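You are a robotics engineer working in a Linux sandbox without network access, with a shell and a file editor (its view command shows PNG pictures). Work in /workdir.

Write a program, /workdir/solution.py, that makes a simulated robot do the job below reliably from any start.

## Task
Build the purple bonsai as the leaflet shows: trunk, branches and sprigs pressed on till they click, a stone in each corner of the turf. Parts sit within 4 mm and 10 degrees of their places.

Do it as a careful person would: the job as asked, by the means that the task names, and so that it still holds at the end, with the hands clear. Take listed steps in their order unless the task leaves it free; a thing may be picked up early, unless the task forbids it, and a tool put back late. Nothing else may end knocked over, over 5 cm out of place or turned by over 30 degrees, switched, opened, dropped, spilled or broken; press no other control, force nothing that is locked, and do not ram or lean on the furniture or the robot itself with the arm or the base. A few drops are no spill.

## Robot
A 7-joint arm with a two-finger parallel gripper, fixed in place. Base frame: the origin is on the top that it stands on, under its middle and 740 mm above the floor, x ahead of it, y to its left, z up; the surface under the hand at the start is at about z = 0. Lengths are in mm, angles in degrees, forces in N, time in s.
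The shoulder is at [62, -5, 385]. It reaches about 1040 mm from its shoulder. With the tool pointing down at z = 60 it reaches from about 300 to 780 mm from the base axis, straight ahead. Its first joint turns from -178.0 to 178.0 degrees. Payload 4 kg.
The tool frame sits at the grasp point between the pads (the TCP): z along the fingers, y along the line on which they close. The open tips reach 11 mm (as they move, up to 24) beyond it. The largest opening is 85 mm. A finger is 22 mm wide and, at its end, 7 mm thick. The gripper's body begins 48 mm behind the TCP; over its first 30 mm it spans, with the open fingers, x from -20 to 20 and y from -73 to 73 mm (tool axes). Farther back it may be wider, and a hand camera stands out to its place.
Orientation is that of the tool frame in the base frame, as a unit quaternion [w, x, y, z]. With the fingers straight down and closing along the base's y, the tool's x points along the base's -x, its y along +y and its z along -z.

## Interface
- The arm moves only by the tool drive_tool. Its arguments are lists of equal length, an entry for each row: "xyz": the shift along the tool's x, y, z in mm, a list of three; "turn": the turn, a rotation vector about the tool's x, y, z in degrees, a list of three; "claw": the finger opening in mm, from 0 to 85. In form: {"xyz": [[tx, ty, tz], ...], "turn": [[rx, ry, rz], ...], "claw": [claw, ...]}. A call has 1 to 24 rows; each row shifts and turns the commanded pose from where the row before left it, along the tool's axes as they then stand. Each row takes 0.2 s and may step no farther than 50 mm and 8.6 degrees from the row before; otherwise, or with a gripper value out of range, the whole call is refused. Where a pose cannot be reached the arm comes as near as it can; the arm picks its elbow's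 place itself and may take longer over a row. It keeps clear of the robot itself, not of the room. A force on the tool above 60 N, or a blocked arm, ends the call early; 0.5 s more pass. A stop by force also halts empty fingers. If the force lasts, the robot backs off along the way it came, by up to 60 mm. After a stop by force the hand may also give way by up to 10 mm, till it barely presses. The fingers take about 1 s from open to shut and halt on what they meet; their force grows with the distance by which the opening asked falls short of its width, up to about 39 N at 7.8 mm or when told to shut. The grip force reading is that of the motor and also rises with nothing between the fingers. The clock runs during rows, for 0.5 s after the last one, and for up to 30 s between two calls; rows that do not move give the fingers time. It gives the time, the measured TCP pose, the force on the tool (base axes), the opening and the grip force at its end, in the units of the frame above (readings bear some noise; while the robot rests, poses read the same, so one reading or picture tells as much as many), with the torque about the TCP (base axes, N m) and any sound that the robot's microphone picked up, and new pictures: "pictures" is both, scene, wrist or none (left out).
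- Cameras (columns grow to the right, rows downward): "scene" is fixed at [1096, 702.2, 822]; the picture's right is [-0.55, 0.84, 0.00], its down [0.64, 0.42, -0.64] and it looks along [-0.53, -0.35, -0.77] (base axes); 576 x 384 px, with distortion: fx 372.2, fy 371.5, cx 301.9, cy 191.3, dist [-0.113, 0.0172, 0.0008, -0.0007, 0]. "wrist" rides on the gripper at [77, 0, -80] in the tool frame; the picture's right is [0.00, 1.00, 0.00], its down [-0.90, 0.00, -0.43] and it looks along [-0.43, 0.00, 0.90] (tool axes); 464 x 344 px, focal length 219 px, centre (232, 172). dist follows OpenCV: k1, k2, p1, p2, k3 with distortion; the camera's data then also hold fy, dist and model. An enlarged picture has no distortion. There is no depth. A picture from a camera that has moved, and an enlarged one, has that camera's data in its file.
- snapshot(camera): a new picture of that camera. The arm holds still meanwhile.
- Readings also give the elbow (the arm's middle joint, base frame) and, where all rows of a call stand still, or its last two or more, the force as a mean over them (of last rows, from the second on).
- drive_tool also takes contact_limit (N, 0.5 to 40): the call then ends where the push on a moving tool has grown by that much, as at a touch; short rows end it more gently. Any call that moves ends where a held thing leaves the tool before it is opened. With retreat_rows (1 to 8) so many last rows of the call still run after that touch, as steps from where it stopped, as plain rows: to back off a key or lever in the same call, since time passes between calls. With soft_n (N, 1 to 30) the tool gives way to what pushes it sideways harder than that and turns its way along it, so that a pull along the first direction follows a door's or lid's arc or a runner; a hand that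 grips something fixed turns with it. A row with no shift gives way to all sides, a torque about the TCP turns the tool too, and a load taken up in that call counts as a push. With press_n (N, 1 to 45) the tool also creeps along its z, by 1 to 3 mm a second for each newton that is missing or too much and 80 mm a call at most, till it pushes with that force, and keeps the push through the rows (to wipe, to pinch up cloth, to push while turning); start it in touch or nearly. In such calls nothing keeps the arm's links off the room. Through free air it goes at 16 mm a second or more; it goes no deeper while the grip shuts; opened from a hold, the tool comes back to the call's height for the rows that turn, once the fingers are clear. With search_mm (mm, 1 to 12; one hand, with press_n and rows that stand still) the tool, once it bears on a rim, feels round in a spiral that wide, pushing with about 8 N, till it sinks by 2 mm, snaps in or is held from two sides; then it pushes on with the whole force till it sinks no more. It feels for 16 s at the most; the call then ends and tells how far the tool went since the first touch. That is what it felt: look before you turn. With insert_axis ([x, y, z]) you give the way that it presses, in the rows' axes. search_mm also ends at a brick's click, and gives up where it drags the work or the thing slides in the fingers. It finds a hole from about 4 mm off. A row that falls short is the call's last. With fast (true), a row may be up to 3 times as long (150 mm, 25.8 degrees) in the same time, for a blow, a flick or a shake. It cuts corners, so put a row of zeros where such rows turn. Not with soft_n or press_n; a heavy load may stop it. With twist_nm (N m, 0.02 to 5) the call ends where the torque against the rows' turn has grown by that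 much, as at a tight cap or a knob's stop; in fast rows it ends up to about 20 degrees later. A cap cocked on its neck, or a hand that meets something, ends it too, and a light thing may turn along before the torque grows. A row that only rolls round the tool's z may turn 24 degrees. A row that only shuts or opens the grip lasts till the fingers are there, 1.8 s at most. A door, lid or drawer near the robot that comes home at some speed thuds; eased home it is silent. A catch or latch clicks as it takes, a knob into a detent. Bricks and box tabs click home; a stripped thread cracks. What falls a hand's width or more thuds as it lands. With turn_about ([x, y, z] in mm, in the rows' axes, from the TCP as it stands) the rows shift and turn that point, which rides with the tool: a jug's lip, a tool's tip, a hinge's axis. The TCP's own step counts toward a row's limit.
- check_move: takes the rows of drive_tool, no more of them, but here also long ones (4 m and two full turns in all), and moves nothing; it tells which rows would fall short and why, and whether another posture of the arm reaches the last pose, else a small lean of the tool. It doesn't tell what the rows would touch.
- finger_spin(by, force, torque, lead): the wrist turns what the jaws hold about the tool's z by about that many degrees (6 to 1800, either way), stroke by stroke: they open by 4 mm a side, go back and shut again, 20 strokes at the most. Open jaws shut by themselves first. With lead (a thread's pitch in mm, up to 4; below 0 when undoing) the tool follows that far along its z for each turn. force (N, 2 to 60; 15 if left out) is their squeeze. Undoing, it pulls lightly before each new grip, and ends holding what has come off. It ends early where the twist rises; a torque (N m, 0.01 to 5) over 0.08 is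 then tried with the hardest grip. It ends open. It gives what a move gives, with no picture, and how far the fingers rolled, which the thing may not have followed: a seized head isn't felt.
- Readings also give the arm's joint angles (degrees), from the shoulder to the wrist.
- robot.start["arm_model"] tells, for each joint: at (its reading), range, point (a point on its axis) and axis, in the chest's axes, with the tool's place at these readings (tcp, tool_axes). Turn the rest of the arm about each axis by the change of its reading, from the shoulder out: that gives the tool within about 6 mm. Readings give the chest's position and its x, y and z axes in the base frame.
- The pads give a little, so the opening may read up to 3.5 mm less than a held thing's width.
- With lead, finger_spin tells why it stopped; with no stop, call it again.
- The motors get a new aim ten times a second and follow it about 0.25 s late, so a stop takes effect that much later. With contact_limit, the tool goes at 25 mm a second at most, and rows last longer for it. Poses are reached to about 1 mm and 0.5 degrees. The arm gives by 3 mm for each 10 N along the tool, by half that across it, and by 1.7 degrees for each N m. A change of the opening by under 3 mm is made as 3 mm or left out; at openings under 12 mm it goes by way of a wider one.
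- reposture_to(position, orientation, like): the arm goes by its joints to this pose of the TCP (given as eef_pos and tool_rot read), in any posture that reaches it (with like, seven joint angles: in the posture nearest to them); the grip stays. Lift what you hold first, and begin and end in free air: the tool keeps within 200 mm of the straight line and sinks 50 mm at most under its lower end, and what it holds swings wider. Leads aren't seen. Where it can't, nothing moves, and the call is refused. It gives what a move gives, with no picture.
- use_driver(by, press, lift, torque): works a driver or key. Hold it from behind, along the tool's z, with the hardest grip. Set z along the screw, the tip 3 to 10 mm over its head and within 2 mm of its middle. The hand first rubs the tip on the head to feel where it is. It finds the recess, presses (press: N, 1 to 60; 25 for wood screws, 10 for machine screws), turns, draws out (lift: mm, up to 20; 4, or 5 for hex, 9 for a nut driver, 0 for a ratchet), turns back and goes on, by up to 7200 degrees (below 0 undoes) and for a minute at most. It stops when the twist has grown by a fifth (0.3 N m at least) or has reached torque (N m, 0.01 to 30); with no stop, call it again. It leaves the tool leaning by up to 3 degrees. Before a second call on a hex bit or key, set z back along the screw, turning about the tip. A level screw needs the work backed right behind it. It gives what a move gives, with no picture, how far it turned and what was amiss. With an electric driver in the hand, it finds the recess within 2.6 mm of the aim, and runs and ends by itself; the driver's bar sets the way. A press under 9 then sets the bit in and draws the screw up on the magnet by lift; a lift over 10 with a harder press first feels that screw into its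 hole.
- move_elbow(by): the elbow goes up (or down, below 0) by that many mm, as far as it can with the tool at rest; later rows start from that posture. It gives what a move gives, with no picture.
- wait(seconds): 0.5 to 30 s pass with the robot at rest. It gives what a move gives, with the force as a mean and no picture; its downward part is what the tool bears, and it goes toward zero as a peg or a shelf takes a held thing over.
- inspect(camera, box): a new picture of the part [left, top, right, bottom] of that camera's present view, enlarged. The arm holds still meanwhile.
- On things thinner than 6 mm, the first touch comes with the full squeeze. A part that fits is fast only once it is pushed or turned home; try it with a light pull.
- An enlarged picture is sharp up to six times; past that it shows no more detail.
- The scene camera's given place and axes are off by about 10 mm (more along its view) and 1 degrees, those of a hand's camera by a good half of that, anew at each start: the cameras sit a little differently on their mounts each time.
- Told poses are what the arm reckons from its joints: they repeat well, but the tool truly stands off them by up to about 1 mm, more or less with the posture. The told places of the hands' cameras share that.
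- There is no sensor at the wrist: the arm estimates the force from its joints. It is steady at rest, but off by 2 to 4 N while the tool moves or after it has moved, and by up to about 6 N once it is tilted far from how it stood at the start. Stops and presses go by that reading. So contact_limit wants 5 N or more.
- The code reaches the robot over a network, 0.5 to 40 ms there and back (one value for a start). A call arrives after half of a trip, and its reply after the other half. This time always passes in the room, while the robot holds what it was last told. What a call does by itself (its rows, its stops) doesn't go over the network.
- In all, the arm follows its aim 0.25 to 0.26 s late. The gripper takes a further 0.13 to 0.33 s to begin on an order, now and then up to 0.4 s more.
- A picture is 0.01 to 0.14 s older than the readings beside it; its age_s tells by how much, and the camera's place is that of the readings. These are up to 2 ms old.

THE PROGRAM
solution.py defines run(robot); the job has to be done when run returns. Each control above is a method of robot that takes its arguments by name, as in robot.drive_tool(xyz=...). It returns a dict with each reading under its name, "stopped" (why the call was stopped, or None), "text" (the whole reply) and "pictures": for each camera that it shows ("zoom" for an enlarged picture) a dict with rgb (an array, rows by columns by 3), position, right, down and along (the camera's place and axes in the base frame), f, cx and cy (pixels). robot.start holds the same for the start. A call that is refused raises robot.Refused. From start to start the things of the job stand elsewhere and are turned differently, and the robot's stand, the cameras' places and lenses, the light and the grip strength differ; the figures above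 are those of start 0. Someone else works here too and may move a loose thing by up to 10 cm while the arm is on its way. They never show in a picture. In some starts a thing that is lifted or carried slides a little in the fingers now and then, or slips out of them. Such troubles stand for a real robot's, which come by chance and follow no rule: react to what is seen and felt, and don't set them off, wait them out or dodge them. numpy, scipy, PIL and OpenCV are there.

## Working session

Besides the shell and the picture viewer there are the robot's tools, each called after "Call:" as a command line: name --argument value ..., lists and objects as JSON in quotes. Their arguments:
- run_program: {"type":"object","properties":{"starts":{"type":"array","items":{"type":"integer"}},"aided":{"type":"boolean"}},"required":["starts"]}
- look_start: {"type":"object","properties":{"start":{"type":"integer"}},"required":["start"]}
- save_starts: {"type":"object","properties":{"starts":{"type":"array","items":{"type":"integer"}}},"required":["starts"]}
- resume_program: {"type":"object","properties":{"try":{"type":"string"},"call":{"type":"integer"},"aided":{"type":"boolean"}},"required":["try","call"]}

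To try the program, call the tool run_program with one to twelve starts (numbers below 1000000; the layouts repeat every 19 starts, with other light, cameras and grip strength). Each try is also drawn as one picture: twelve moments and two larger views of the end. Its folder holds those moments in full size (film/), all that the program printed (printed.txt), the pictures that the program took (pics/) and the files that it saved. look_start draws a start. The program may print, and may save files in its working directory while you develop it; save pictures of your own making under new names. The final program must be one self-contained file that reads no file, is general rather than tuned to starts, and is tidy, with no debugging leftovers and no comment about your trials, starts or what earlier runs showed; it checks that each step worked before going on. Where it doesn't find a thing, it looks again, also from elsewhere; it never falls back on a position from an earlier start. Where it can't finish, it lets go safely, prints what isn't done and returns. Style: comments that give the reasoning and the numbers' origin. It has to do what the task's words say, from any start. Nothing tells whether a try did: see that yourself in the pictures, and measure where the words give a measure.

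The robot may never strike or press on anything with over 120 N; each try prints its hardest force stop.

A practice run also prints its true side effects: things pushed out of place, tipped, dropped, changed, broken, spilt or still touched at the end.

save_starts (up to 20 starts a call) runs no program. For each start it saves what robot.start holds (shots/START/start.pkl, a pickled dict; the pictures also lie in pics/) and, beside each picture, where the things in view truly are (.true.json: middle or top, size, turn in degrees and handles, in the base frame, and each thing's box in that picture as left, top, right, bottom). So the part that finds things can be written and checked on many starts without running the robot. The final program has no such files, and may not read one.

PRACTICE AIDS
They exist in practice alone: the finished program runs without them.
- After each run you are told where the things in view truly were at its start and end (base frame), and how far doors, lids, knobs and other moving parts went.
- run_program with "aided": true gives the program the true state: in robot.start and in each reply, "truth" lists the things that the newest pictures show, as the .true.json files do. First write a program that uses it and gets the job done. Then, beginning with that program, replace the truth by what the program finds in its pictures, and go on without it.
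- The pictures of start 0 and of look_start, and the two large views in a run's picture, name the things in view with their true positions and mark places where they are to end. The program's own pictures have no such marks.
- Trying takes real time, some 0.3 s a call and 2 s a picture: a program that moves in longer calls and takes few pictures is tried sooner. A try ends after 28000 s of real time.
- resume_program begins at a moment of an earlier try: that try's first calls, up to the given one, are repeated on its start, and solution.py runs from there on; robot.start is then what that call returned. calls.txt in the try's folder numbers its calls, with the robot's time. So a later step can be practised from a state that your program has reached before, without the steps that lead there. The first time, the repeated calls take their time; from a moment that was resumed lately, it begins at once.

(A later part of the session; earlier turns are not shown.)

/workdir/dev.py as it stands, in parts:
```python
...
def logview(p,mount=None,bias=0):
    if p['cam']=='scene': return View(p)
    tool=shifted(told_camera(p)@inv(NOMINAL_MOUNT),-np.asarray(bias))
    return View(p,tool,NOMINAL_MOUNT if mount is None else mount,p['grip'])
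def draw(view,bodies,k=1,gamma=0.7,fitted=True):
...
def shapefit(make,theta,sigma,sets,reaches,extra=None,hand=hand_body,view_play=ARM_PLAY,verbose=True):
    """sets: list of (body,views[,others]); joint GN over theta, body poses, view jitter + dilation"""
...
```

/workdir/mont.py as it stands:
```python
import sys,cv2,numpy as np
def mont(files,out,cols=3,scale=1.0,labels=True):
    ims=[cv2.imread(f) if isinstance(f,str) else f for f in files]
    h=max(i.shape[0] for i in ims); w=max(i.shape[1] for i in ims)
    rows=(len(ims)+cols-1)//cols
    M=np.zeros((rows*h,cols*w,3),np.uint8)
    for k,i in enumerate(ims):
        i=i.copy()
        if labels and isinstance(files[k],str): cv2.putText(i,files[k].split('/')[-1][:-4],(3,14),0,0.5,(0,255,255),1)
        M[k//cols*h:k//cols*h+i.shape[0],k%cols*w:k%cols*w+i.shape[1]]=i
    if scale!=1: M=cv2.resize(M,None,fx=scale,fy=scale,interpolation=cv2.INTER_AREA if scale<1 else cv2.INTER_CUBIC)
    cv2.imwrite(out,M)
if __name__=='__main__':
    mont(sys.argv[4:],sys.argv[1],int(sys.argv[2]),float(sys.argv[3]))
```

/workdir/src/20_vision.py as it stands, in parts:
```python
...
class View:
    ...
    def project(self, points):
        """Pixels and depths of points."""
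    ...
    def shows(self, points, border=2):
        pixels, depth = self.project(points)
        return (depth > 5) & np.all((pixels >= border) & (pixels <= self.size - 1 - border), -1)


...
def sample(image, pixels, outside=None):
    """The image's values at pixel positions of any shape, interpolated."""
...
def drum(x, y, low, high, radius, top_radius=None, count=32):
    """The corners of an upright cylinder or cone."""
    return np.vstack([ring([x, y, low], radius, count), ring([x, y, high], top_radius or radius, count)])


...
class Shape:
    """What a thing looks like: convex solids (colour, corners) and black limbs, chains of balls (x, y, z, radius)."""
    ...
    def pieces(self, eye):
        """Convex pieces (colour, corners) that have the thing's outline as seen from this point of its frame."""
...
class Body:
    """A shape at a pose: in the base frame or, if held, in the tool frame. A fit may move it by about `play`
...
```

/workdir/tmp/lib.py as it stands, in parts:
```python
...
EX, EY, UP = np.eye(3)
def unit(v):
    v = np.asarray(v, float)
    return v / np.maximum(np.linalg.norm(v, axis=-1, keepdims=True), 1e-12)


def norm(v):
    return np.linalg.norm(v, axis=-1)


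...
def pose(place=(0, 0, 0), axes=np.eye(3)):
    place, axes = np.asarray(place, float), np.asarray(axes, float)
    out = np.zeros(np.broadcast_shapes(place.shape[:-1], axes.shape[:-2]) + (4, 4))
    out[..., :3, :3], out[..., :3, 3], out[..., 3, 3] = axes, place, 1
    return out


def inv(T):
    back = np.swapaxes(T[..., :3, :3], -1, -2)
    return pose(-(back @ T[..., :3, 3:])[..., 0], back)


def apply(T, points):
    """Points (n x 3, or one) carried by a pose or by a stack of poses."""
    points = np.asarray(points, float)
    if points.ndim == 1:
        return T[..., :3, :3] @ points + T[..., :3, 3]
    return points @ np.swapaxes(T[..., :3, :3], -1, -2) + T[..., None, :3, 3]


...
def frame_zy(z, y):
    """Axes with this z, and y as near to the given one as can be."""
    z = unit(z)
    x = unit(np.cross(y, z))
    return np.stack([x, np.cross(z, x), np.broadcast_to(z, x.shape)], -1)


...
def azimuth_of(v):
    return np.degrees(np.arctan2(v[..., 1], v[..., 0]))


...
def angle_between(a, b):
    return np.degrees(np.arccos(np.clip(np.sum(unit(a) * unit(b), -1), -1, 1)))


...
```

View /workdir/tmp/m.png

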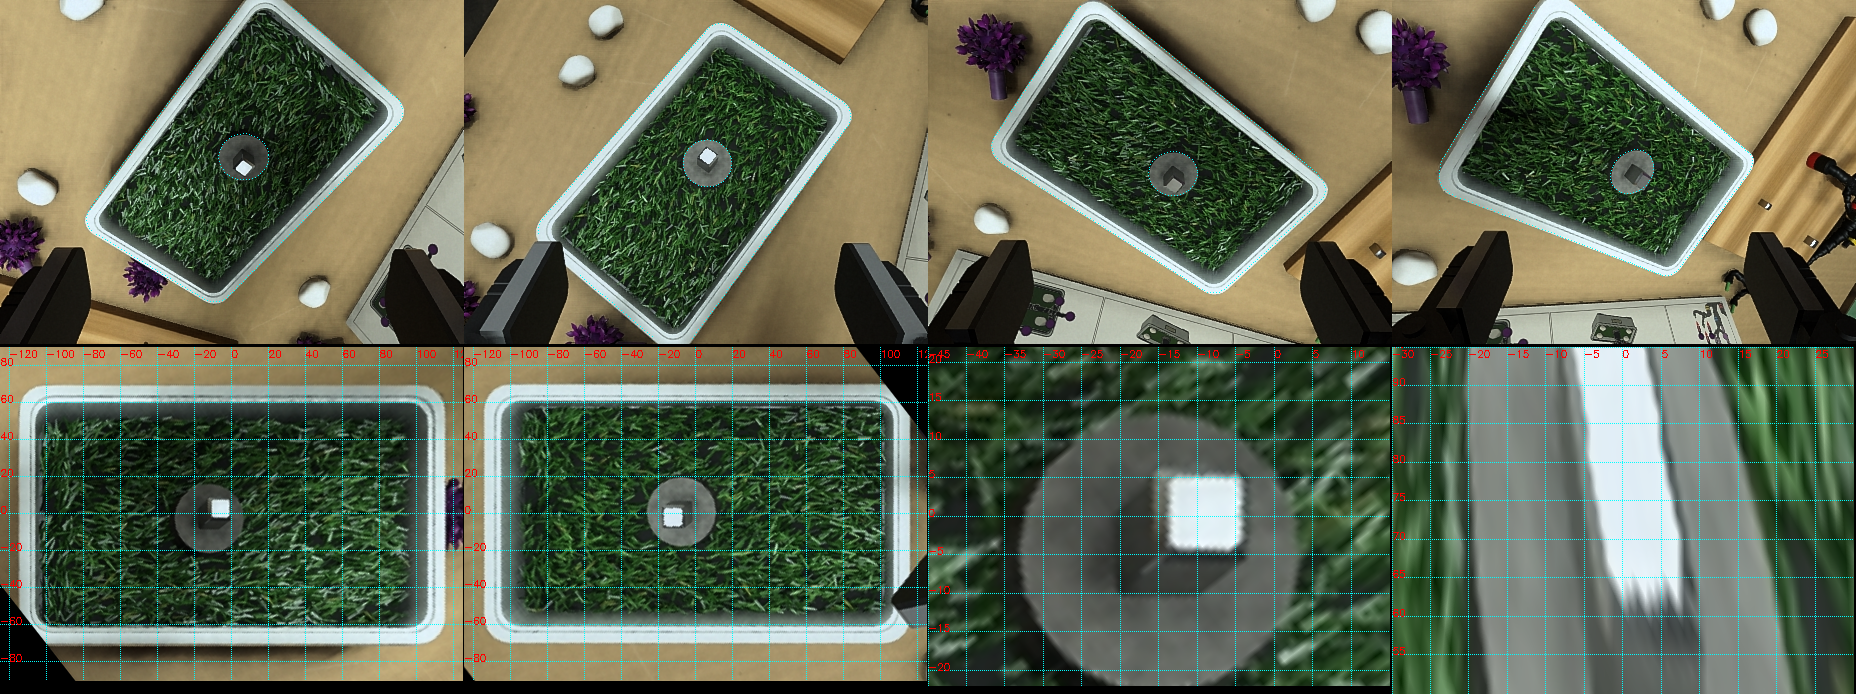

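```bash
cd /workdir
cat > tmp/t5.py <<'E'
import sys; sys.path.insert(0,'/workdir')
from dev import *
from scipy.sparse.csgraph import dijkstra
from scipy.sparse import coo_matrix
ba=pickle.load(open('tmp/ba.pkl','rb'))['006_start0']
L=pickle.load(open('runs/004_start0/log.pkl','rb'))
def masks(v):
    R,G,B=cv2.GaussianBlur(v.rgb,(0,0),1).transpose(2,0,1)
    m=dict(green=(G>R+8)&(G>B+15),red=(R>2.2*G)&(R>70),yellow=(G>2.2*B)&(R>80)&(G>.6*R),blue=(B>R+30))
    m['all']=((R<105)&(R-B<22))|m['green']|m['red']|m['yellow']|m['blue']|(R<45)
    m['all']=ndimage.binary_fill_holes(ndimage.binary_closing(m['all'],iterations=2))
    return m
out={}; ims=[]
for tag,P,h,col in (('long',[885,226,50],70,'red'),('forked',[732,135,23],65,'blue'),('short',[598,395,26],70,'yellow'),('trunk',[884,372,45],105,None)):
    V=[logview(p,ba['mount'],ba['bias']) for p in L if p['tag']==tag and p['cam']=='wrist']
    ax=[np.arange(P[0]-h,P[0]+h,1.5),np.arange(P[1]-h,P[1]+h,1.5),np.arange(-3,100,1.5)]
    G=np.stack(np.meshgrid(*ax,indexing='ij'),-1); F=np.full(G.shape[:3],99.); C={k:np.zeros(G.shape[:3]) for k in('green','red','yellow','blue')}; cnt=0
    for v in V:
        m=masks(v); uv,z=v.project(G); vis=v.shows(G); cnt=cnt+vis
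        sd=(ndimage.distance_transform_edt(m['all'])-ndimage.distance_transform_edt(~m['all'])).astype(np.float32)
        F=np.minimum(F,np.where(vis,sample(sd,uv)*z/v.focal[0],99))
        for k in C: C[k]+=sample(m[k].astype(np.float32),uv,0)
    F[cnt<3]=-9
    def blobs(k,fr=.6):
        lab,n=ndimage.label((C[k]>=fr*cnt)&(F>-1.)); bl=sorted([G[lab==i+1] for i in range(n)],key=len,reverse=True); return bl
    pins=blobs('green')[:3 if col else 1]
    if col:
        c=blobs(col,.5)[0].mean(0); z=0
        for p in pins: u=np.linalg.svd(p-p.mean(0))[2][0]; z=z+u*np.sign(u@(p.mean(0)-c))
        z=unit(z); far=max(pins,key=lambda p:norm(np.cross(p.mean(0)-c,z))).mean(0)
        T=pose(c-5*z,frame_zy(z,np.cross(z,far-c)))
        ends=[p.mean(0)-9*z for p in pins]; root=c+20*z
    else:
        cs={k:blobs(k,.5)[0].mean(0) for k in('red','yellow','blue')}
        big=G[F>np.max(F)-1.5]; c=big[norm(big-pins[0].mean(0))>140].mean(0); z=unit(pins[0].mean(0)-c); T=pose(c-18*z,frame_zy(z,np.cross(z,cs['yellow']-cs['red'])))
        ends=[pins[0].mean(0)-9*z]+[cs[k]-7*z for k in cs]; root=c+18*z
        print({k:apply(inv(T),x) for k,x in cs.items()},F.max())
    print(tag,'pins',apply(inv(T),[p.mean(0) for p in pins]),[len(p) for p in pins],'z',z)
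    idx=np.argwhere(F>0); X=G[F>0]; w=F[F>0]; tr=cKDTree(X); pr=tr.query_pairs(2.7,output_type='ndarray')
    cost=norm(X[pr[:,0]]-X[pr[:,1]])/(w[pr[:,0]]+w[pr[:,1]])**3
    d,pred=dijkstra(coo_matrix((cost,(pr[:,0],pr[:,1])),(len(X),)*2),False,tr.query(root)[1],True)
    paths=[]
    for e in ends:
        i=tr.query(e)[1]; p=[]
        while i>=0: p.append(i); i=pred[i]
        paths.append(p[::-1])
    paths.sort(key=len,reverse=True); limbs=[]
    for k,p in enumerate(paths):
        if k:
            dd=cKDTree(X[paths[0]]).query(X[p])[0]; p=p[max(np.nonzero(dd<2.5)[0].max(),0):]
        Q=np.c_[apply(inv(T),X[p]),w[p]]; Q=ndimage.gaussian_filter1d(Q,1.5,axis=0,mode='nearest'); s=np.r_[0,np.cumsum(norm(np.diff(Q[:,:3],axis=0)))]
        n=int(s[-1]/5)+2; limbs.append(np.array([np.interp(np.linspace(0,s[-1],n),s,Q[:,j]) for j in range(4)]).T)
    out[tag]=dict(T=T,limbs=limbs,pins=apply(inv(T),[p.mean(0) for p in pins]),cs=None if col else {k:apply(inv(T),x) for k,x in cs.items()})
    b=Body(Shape([],limbs),T); ims+=[draw(v,[b]) for v in V[1:5]]
pickle.dump(out,open('tmp/skel.pkl','wb'))
mont(ims,'tmp/m.png',4,.8)
E
time python3 tmp/t5.py
```

```text
long pins [[ 78.06  37.21  43.66]
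 [115.38   0.    22.82]
 [ 72.04 -30.47  55.41]] [149, 146, 137] z [-0.21 -0.09  0.97]
forked pins [[ 80.2   -0.    38.92]
 [ 33.77  20.65  66.24]
 [ 45.86 -39.99  57.01]] [154, 142, 140] z [-0.83  0.02  0.56]
short pins [[ 81.71   0.    46.27]
 [ 46.19  41.61  62.11]
 [ 33.21 -25.28  64.14]] [119, 118, 116] z [-0.21 -0.24  0.95]Traceback (most recent call last):
  File "/workdir/tmp/t5.py", line 50, in <module>
    dd=cKDTree(X[paths[0]]).query(X[p])[0]; p=p[max(np.nonzero(dd<2.5)[0].max(),0):]
                                                    ~~~~~~~~~~~~~~~~~~~~~~~~~^^
    return umr_maximum(a, axis, None, out, keepdims, initial, where)
ValueError: zero-size array to reduction operation maximum which has no identity

real	0m1.824s
user	0m2.249s
sys	0m0.160s
```

View /workdir/tmp/m.png

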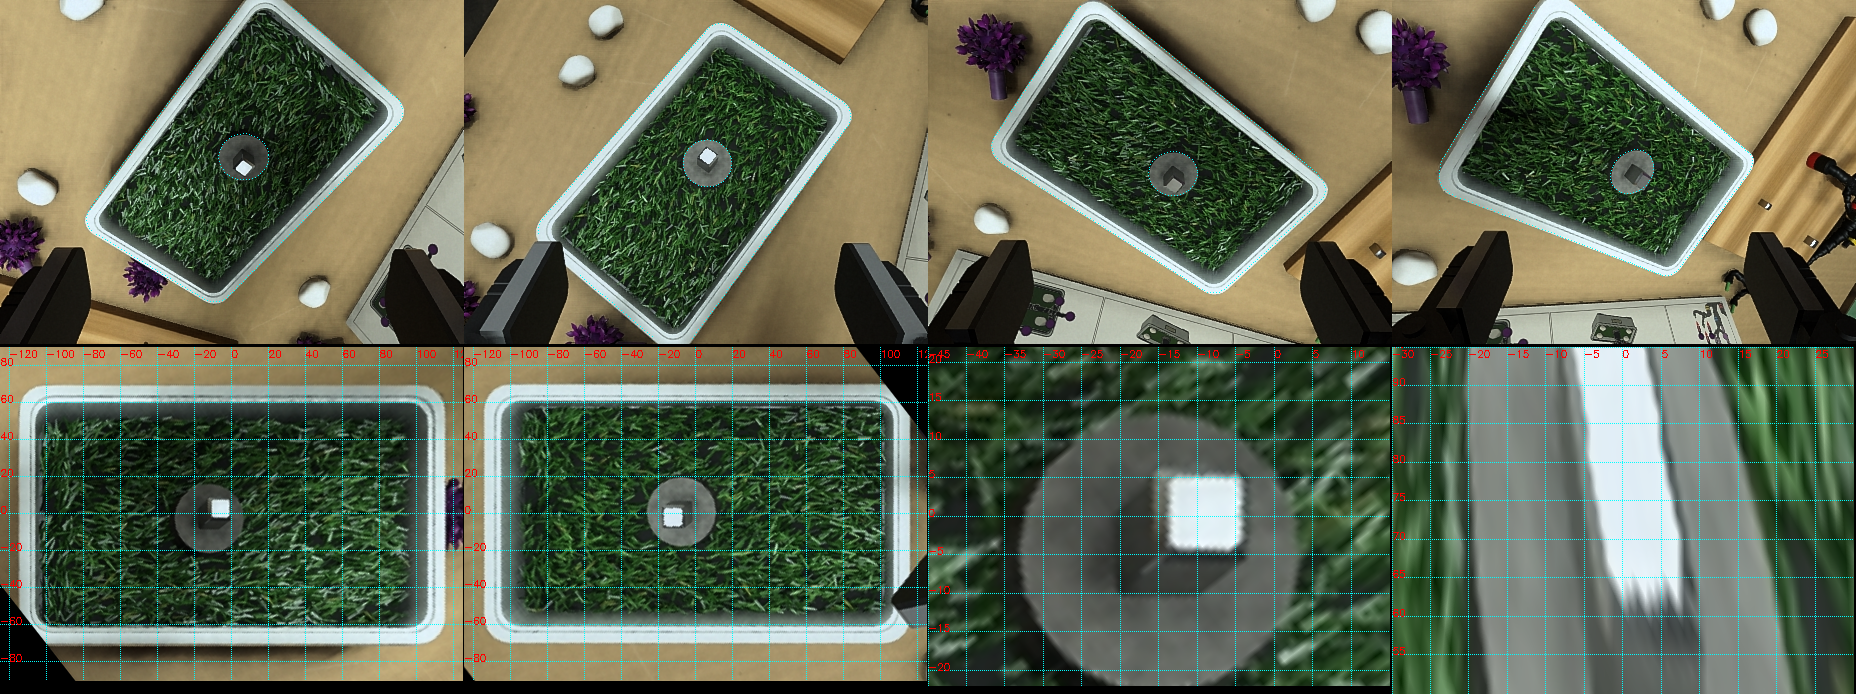

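```bash
cd /workdir; python3 - <<'E'
s=open('tmp/t5.py').read()
s=s.replace("idx=np.argwhere(F>0); X=G[F>0]; w=F[F>0];","X=G[F>-1.2]; w=np.maximum(F[F>-1.2],.3);")
s=s.replace("z=unit(z); far","z=unit(z) if tag!='long' else UP; far")
open('tmp/t5.py','w').write(s)
E
python3 tmp/t5.py
cat > tmp/parts.py <<'E'
import sys; sys.path.insert(0,'/workdir')
from dev import *
# common: socket r, collar h, socket h, pin r, pin len, cup top r, cup low r, cup h
def twig(x,y,z,c): # z = cup top
    return [('green',drum(x,y,z,z+c[4],c[3],count=16)),('black',drum(x,y,z-c[7],z,c[6],c[5],count=16))]
def branch_solids(col,c,pins):
    return [(col,drum(0,0,0,c[1],c[0]+c[8])),('black',drum(0,0,c[1],c[2],c[0]))]+sum([twig(*p,c) for p in pins],[])
def trunk_solids(c,t):
    # t: base r, base h, collar r, collar h, cup low r, cup h, tip xyz, red xyz, yellow xyz, blue xyz (collar tops)
    s=[('black',drum(0,0,0,t[1],t[0]))]+twig(*t[6:9],c)
    for col,(x,y,z) in zip(('red','yellow','blue'),np.reshape(t[9:18],(3,3))):
        s+=[(col,drum(x,y,z-t[3],z,t[2])),('black',drum(x,y,z-t[3]-t[5],z-t[3],t[4],t[2]-.4)),('hidden',drum(x,y,z,z+12.5,6,count=8))]
    return s
COL=dict(long='red',short='yellow',forked='blue')
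E
cat > tmp/t6.py <<'E'
from parts import *
ba=pickle.load(open('tmp/ba.pkl','rb'))['006_start0']
L=pickle.load(open('runs/004_start0/log.pkl','rb')); S=pickle.load(open('tmp/skel.pkl','rb'))
c0=np.array([10,10,24,1.9,11,5.5,4,6,.3]); ims=[]; out={}
for tag in ('forked','short','long','trunk'):
    V=[logview(p,ba['mount'],ba['bias']) for p in L if p['tag']==tag and p['cam']=='wrist']; s=S[tag]
    b=Body(None,s['T'],[5,5,5,8,8,8]); occ=Body(Shape([('hidden',p[1]) for p in Shape([],s['limbs']).pieces(np.array([0,0,1e4]))][:0]),s['T'])
    limbw=[np.c_[apply(s['T'],l[:,:3]),l[:,3]] for l in s['limbs']]; others=[Body(Shape([],limbw),np.eye(4))]
    if tag!='trunk':
        pins=s['pins']-[0,0,5.5]; k=np.argmin(np.abs(pins[:,1])); pins=np.roll(pins,-k,0)
        make=lambda t: Shape(branch_solids(COL[tag],t[:9],t[9:].reshape(3,3)))
        t=np.r_[c0,pins.ravel()]; sg=np.r_[[.5,2,2,.3,2,.7,.7,1,.2],[10,.01,10],[10]*6]
    else:
        make=lambda t: Shape(trunk_solids(c0,t)); t=np.r_[16,35,10,7,6,6,s['pins'][0]-[0,0,5.5],np.ravel([s['cs'][k]+[0,0,3.5] for k in('red','yellow','blue')])]; sg=np.r_[2,4,1,2,2,2,[10]*12]; sg[10]=.01
    for rs in ((6,5,4,3,3),(3,2,2,1.5,1.5),(1.5,1,1,.7,.7)): t,sd=shapefit(make,t,sg,[(b,V,others)],rs,verbose=rs[0]<2)
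    print(tag,t,'\n  sd',sd,'tilt',angle_between(b.pose[:3,2],UP),'az x',azimuth_of(b.pose[:3,0]),b.pose[:3,3])
    if tag=='forked': c0=t[:9]
    out[tag]=dict(T=b.pose,t=t,limbs=[np.c_[apply(inv(b.pose),l[:,:3]),l[:,3]] for l in limbw])
    ims+=[draw(v,[b]+others) for v in V[1:5]]
pickle.dump(out,open('tmp/skel2.pkl','wb')); mont(ims,'tmp/m.png',4,1)
E
PYTHONPATH=tmp python3 tmp/t6.py
```

```text
long pins [[ 66.5   35.44  62.41]
 [108.42   0.    48.32]
 [ 59.61 -32.91  68.42]] [149, 146, 137] z [0. 0. 1.]
forked pins [[ 80.2   -0.    38.92]
 [ 33.77  20.65  66.24]
 [ 45.86 -39.99  57.01]] [154, 142, 140] z [-0.83  0.02  0.56]
short pins [[ 81.71   0.    46.27]
 [ 46.19  41.61  62.11]
 [ 33.21 -25.28  64.14]] [119, 118, 116] z [-0.21 -0.24  0.95]
{'red': array([-36.19,   6.84,  52.07]), 'yellow': array([49.29,  6.84, 71.89]), 'blue': array([-1.59, 52.7 , 88.66])} 12.873453930617343
trunk pins [[ -0.    0.  167.6]] [188] z [-0.95  0.31 -0.1 ]Traceback (most recent call last):
  File "/workdir/tmp/t6.py", line 1, in <module>
    from parts import *
  File "/workdir/tmp/parts.py", line 2, in <module>
    from dev import *
  File "/workdir/dev.py", line 4, in <module>
    exec(compile(src,'src','exec'),globals())
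    ~~~~^^^^^^^^^^^^^^^^^^^^^^^^^^^^^^^^^^^^^
  File "src", line 1, in <module>
ModuleNotFoundError: No module named 'cv2'
```

View /workdir/tmp/m.png

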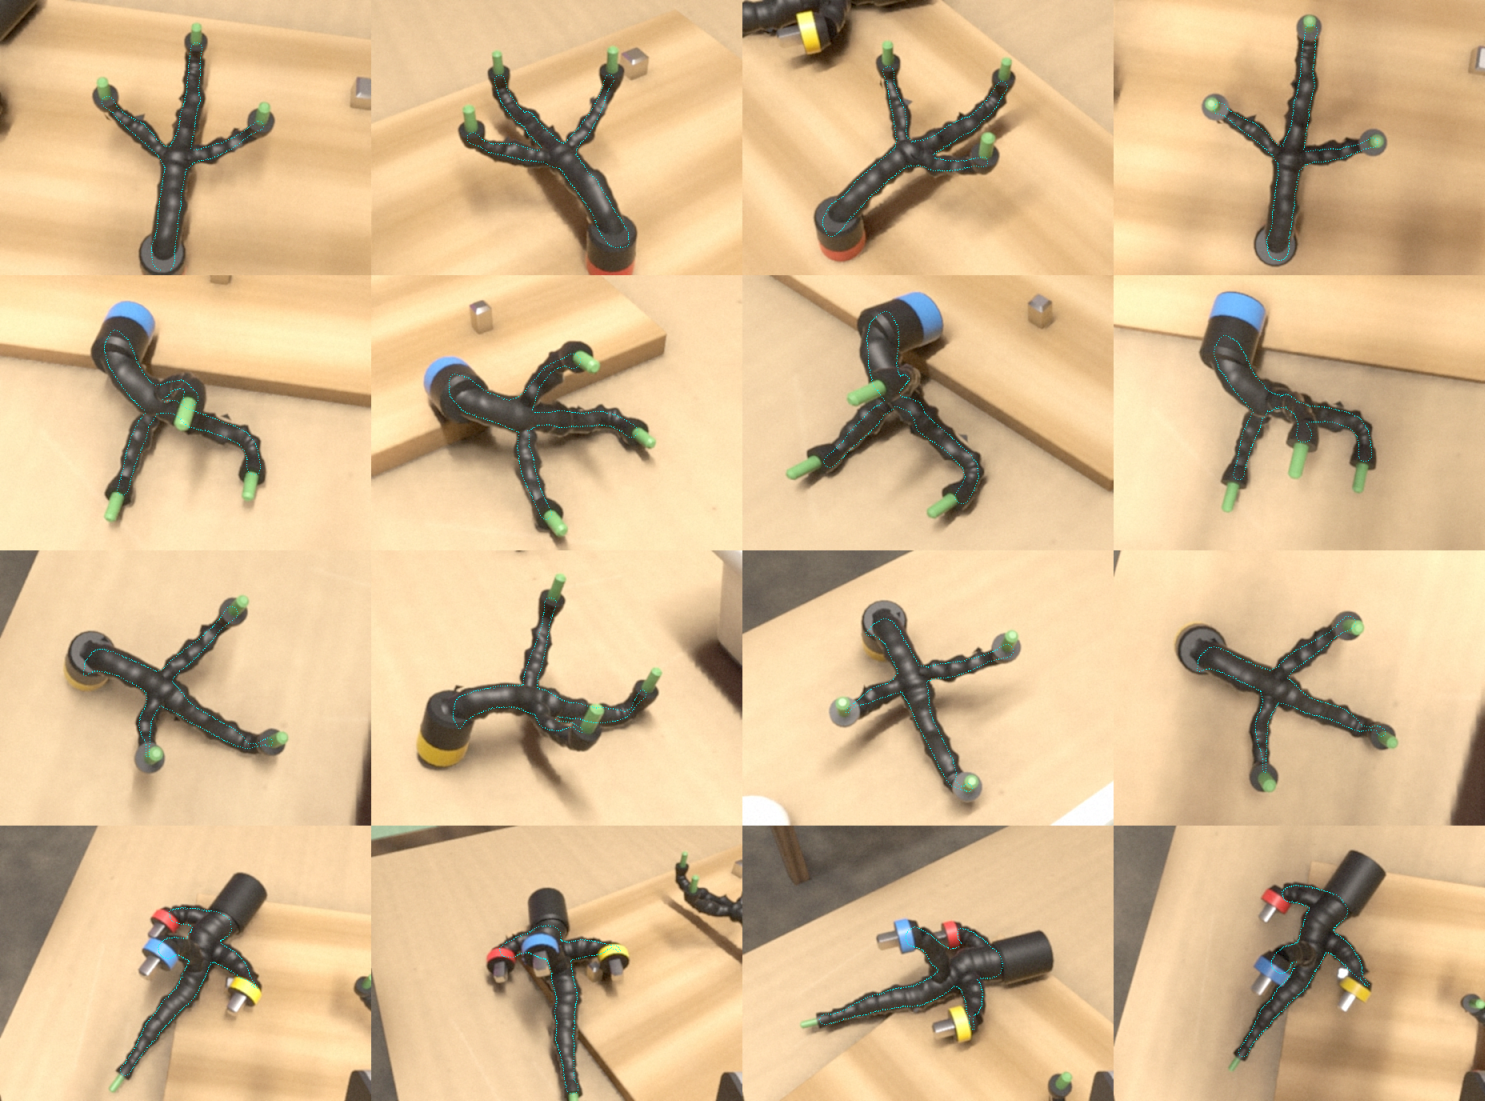

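```bash
cd /workdir; python3 tmp/t6.py
cat > tmp/t7.py <<'E'
from parts import *
ba=pickle.load(open('tmp/ba.pkl','rb'))['006_start0']
L=pickle.load(open('runs/004_start0/log.pkl','rb')); S=pickle.load(open('tmp/skel2.pkl','rb'))
ims=[]; out={}; c0=S['forked']['t'][:9]
for tag in ('forked','short','long','trunk'):
    V=[logview(p,ba['mount'],ba['bias']) for p in L if p['tag']==tag and p['cam']=='wrist']; s=S[tag]
    b=Body(None,s['T'],[1,1,1,2,2,2]); n0=len(s['t']); cuts=np.cumsum([len(l) for l in s['limbs']])[:-1]
    for l in s['limbs']: l[:,3]+=.7
    lim=lambda t: np.split(t[n0:].reshape(-1,4),cuts)
    if tag!='trunk': make=lambda t: Shape(branch_solids(COL[tag],t[:9],t[9:18].reshape(3,3)),lim(t)); sg=np.r_[[.5,2,2,.3,2,.7,.7,1,.2],[10,.01,10],[10]*6]
    else: make=lambda t: Shape(trunk_solids(c0,t[:18]),lim(t)); sg=np.r_[2,4,1,2,2,2,[10]*12]; sg[10]=.01
    t=np.r_[s['t'],np.vstack(s['limbs']).ravel()]; sg=np.r_[sg,np.tile([1.5,1.5,1.5,1],len(t[n0:])//4)]
    extra=lambda t: np.concatenate([(np.diff(l,2,axis=0)/[.7,.7,.7,.5]).ravel() for l in lim(t)])
    for rs in ((2,2,1.5),(1.5,1,1,.7,.7)): t,sd=shapefit(make,t,sg,[(b,V)],rs,extra,verbose=rs[0]<2)
    print(tag,t[:n0],'tilt',angle_between(b.pose[:3,2],UP),'az x',azimuth_of(b.pose[:3,0]),b.pose[:3,3],[len(l) for l in lim(t)])
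    out[tag]=dict(T=b.pose,t=t[:n0],limbs=lim(t))
    ims+=[draw(v,[b]) for v in V[1:5]]
pickle.dump(out,open('tmp/skel3.pkl','wb')); mont(ims,'tmp/m.png',4,1)
E
time python3 tmp/t7.py
```

```text
median err mm 0.1039373028295408 1034 dil 0.04122182173309146 jit [0.03 0.02 0.05 0.   0.   0.01]
forked [ 10.03   9.57  25.28   2.31  11.51   5.77   4.31   7.79   0.4   72.14  -0.    42.04  26.1   30.5   57.45  30.33 -31.42  60.77] 
  sd [0.07 1.99 0.18 0.05 0.1  0.07 0.09 0.18 0.08 0.16 0.01 0.3  0.17 0.19 0.19 0.24 0.19 0.27] tilt 68.9418098403852 az x -98.57837279375224 [769.73 166.67  24.35]
median err mm 0.10581554906528202 653 dil -0.014214165739491138 jit [0.01 0.01 0.02 0.   0.   0.  ]
short [ 10.07   9.75  24.53   2.48  11.05   5.78   4.56   7.78   0.4   81.96   0.    46.11  42.42  36.82  65.11  35.73 -30.91  59.45] 
  sd [0.13 2.   1.65 0.06 0.17 0.06 0.11 0.29 0.2  0.22 0.01 1.75 0.28 0.23 1.74 0.27 0.22 1.72] tilt 17.140739101403206 az x -95.7467546416201 [602.79 443.06  -3.16]
median err mm 0.08846452068312168 628 dil -0.0012569634433675174 jit [0.01 0.01 0.01 0.   0.   0.  ]
long [ 10.22   9.37  24.12   2.36  11.32   5.75   4.6    7.45   0.45 100.16   0.    42.12  52.25 -33.94  60.62  57.2   34.    54.47] 
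  sd [0.09 1.85 0.32 0.07 0.17 0.07 0.13 0.25 0.11 0.29 0.01 0.75 0.34 0.16 0.48 0.31 0.13 0.5 ] tilt 1.4795468043075675 az x 6.305121785863016 [835.45 220.56  15.1 ]
median err mm nan 0 dil nan jit [nan nan nan nan nan nan]
trunk [nan nan nan nan nan nan nan nan nan nan nan nan nan nan nan nan nan nan] 
  sd [ 2.  4.  1.  2.  2.  2. 10. 10. 10. 10.  0. 10. 10. 10. 10. 10. 10. 10.] tilt nan az x nan [nan nan nan]
median err mm 0.15094348898855428 2193 dil 0.09277369192367978 jit [0.03 0.01 0.06 0.01 0.   0.01]
forked [ 10.01   9.05  25.33   2.29  11.47   5.75   4.31   7.74   0.39  72.17  -0.    42.01  26.12  30.53  57.42  30.35 -31.42  60.76] tilt 68.95988414284464 az x -98.59509198747811 [769.72 166.68  24.34] [20, 8, 9]
median err mm 0.17878874127305452 2323 dil 0.05102842426972811 jit [0.01 0.03 0.04 0.   0.   0.  ]
short [ 10.09   9.88  24.19   2.45  11.13   5.76   4.45   7.92   0.42  81.94   0.    46.52  42.2   36.57  65.46  35.88 -31.1   59.76] tilt 17.22072655966104 az x -96.04730474943796 [603.2  443.12  -3.22] [22, 9, 10]
median err mm 0.16647853062811957 2154 dil 0.04201469591218926 jit [0.02 0.02 0.02 0.   0.   0.01]
long [ 10.2    9.28  24.24   2.32  11.3    5.75   4.56   7.24   0.37  99.79  -0.    43.2   51.79 -33.92  61.12  56.81  33.95  54.99] tilt 2.016257269833688 az x 6.307742669071498 [835.19 220.51  15.35] [25, 9, 10]
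median err mm nan 0 dil nan jit [nan nan nan nan nan nan]
trunk [nan nan nan nan nan nan nan nan nan nan nan nan nan nan nan nan nan nan] tilt nan az x nan [nan nan nan] [28, 13, 11, 9]/workdir/dev.py:42: RuntimeWarning: divide by zero encountered in power
  H[range(nt),range(nt)]=sigma**-2.; g[:nt]=(t0-theta)/sigma**2
/workdir/dev.py:42: RuntimeWarning: invalid value encountered in divide
  H[range(nt),range(nt)]=sigma**-2.; g[:nt]=(t0-theta)/sigma**2
numpy/_core/fromnumeric.py:3860: RuntimeWarning: Mean of empty slice.
  return _methods._mean(a, axis=axis, dtype=dtype,
numpy/_core/_methods.py:144: RuntimeWarning: invalid value encountered in scalar divide
  ret = ret.dtype.type(ret / rcount)
/workdir/dev.py:42: RuntimeWarning: divide by zero encountered in power
  H[range(nt),range(nt)]=sigma**-2.; g[:nt]=(t0-theta)/sigma**2
numpy/_core/fromnumeric.py:3860: RuntimeWarning: Mean of empty slice.
  return _methods._mean(a, axis=axis, dtype=dtype,
numpy/_core/_methods.py:144: RuntimeWarning: invalid value encountered in scalar divide
  ret = ret.dtype.type(ret / rcount)

real	0m9.912s
user	0m19.315s
sys	0m0.060s
```

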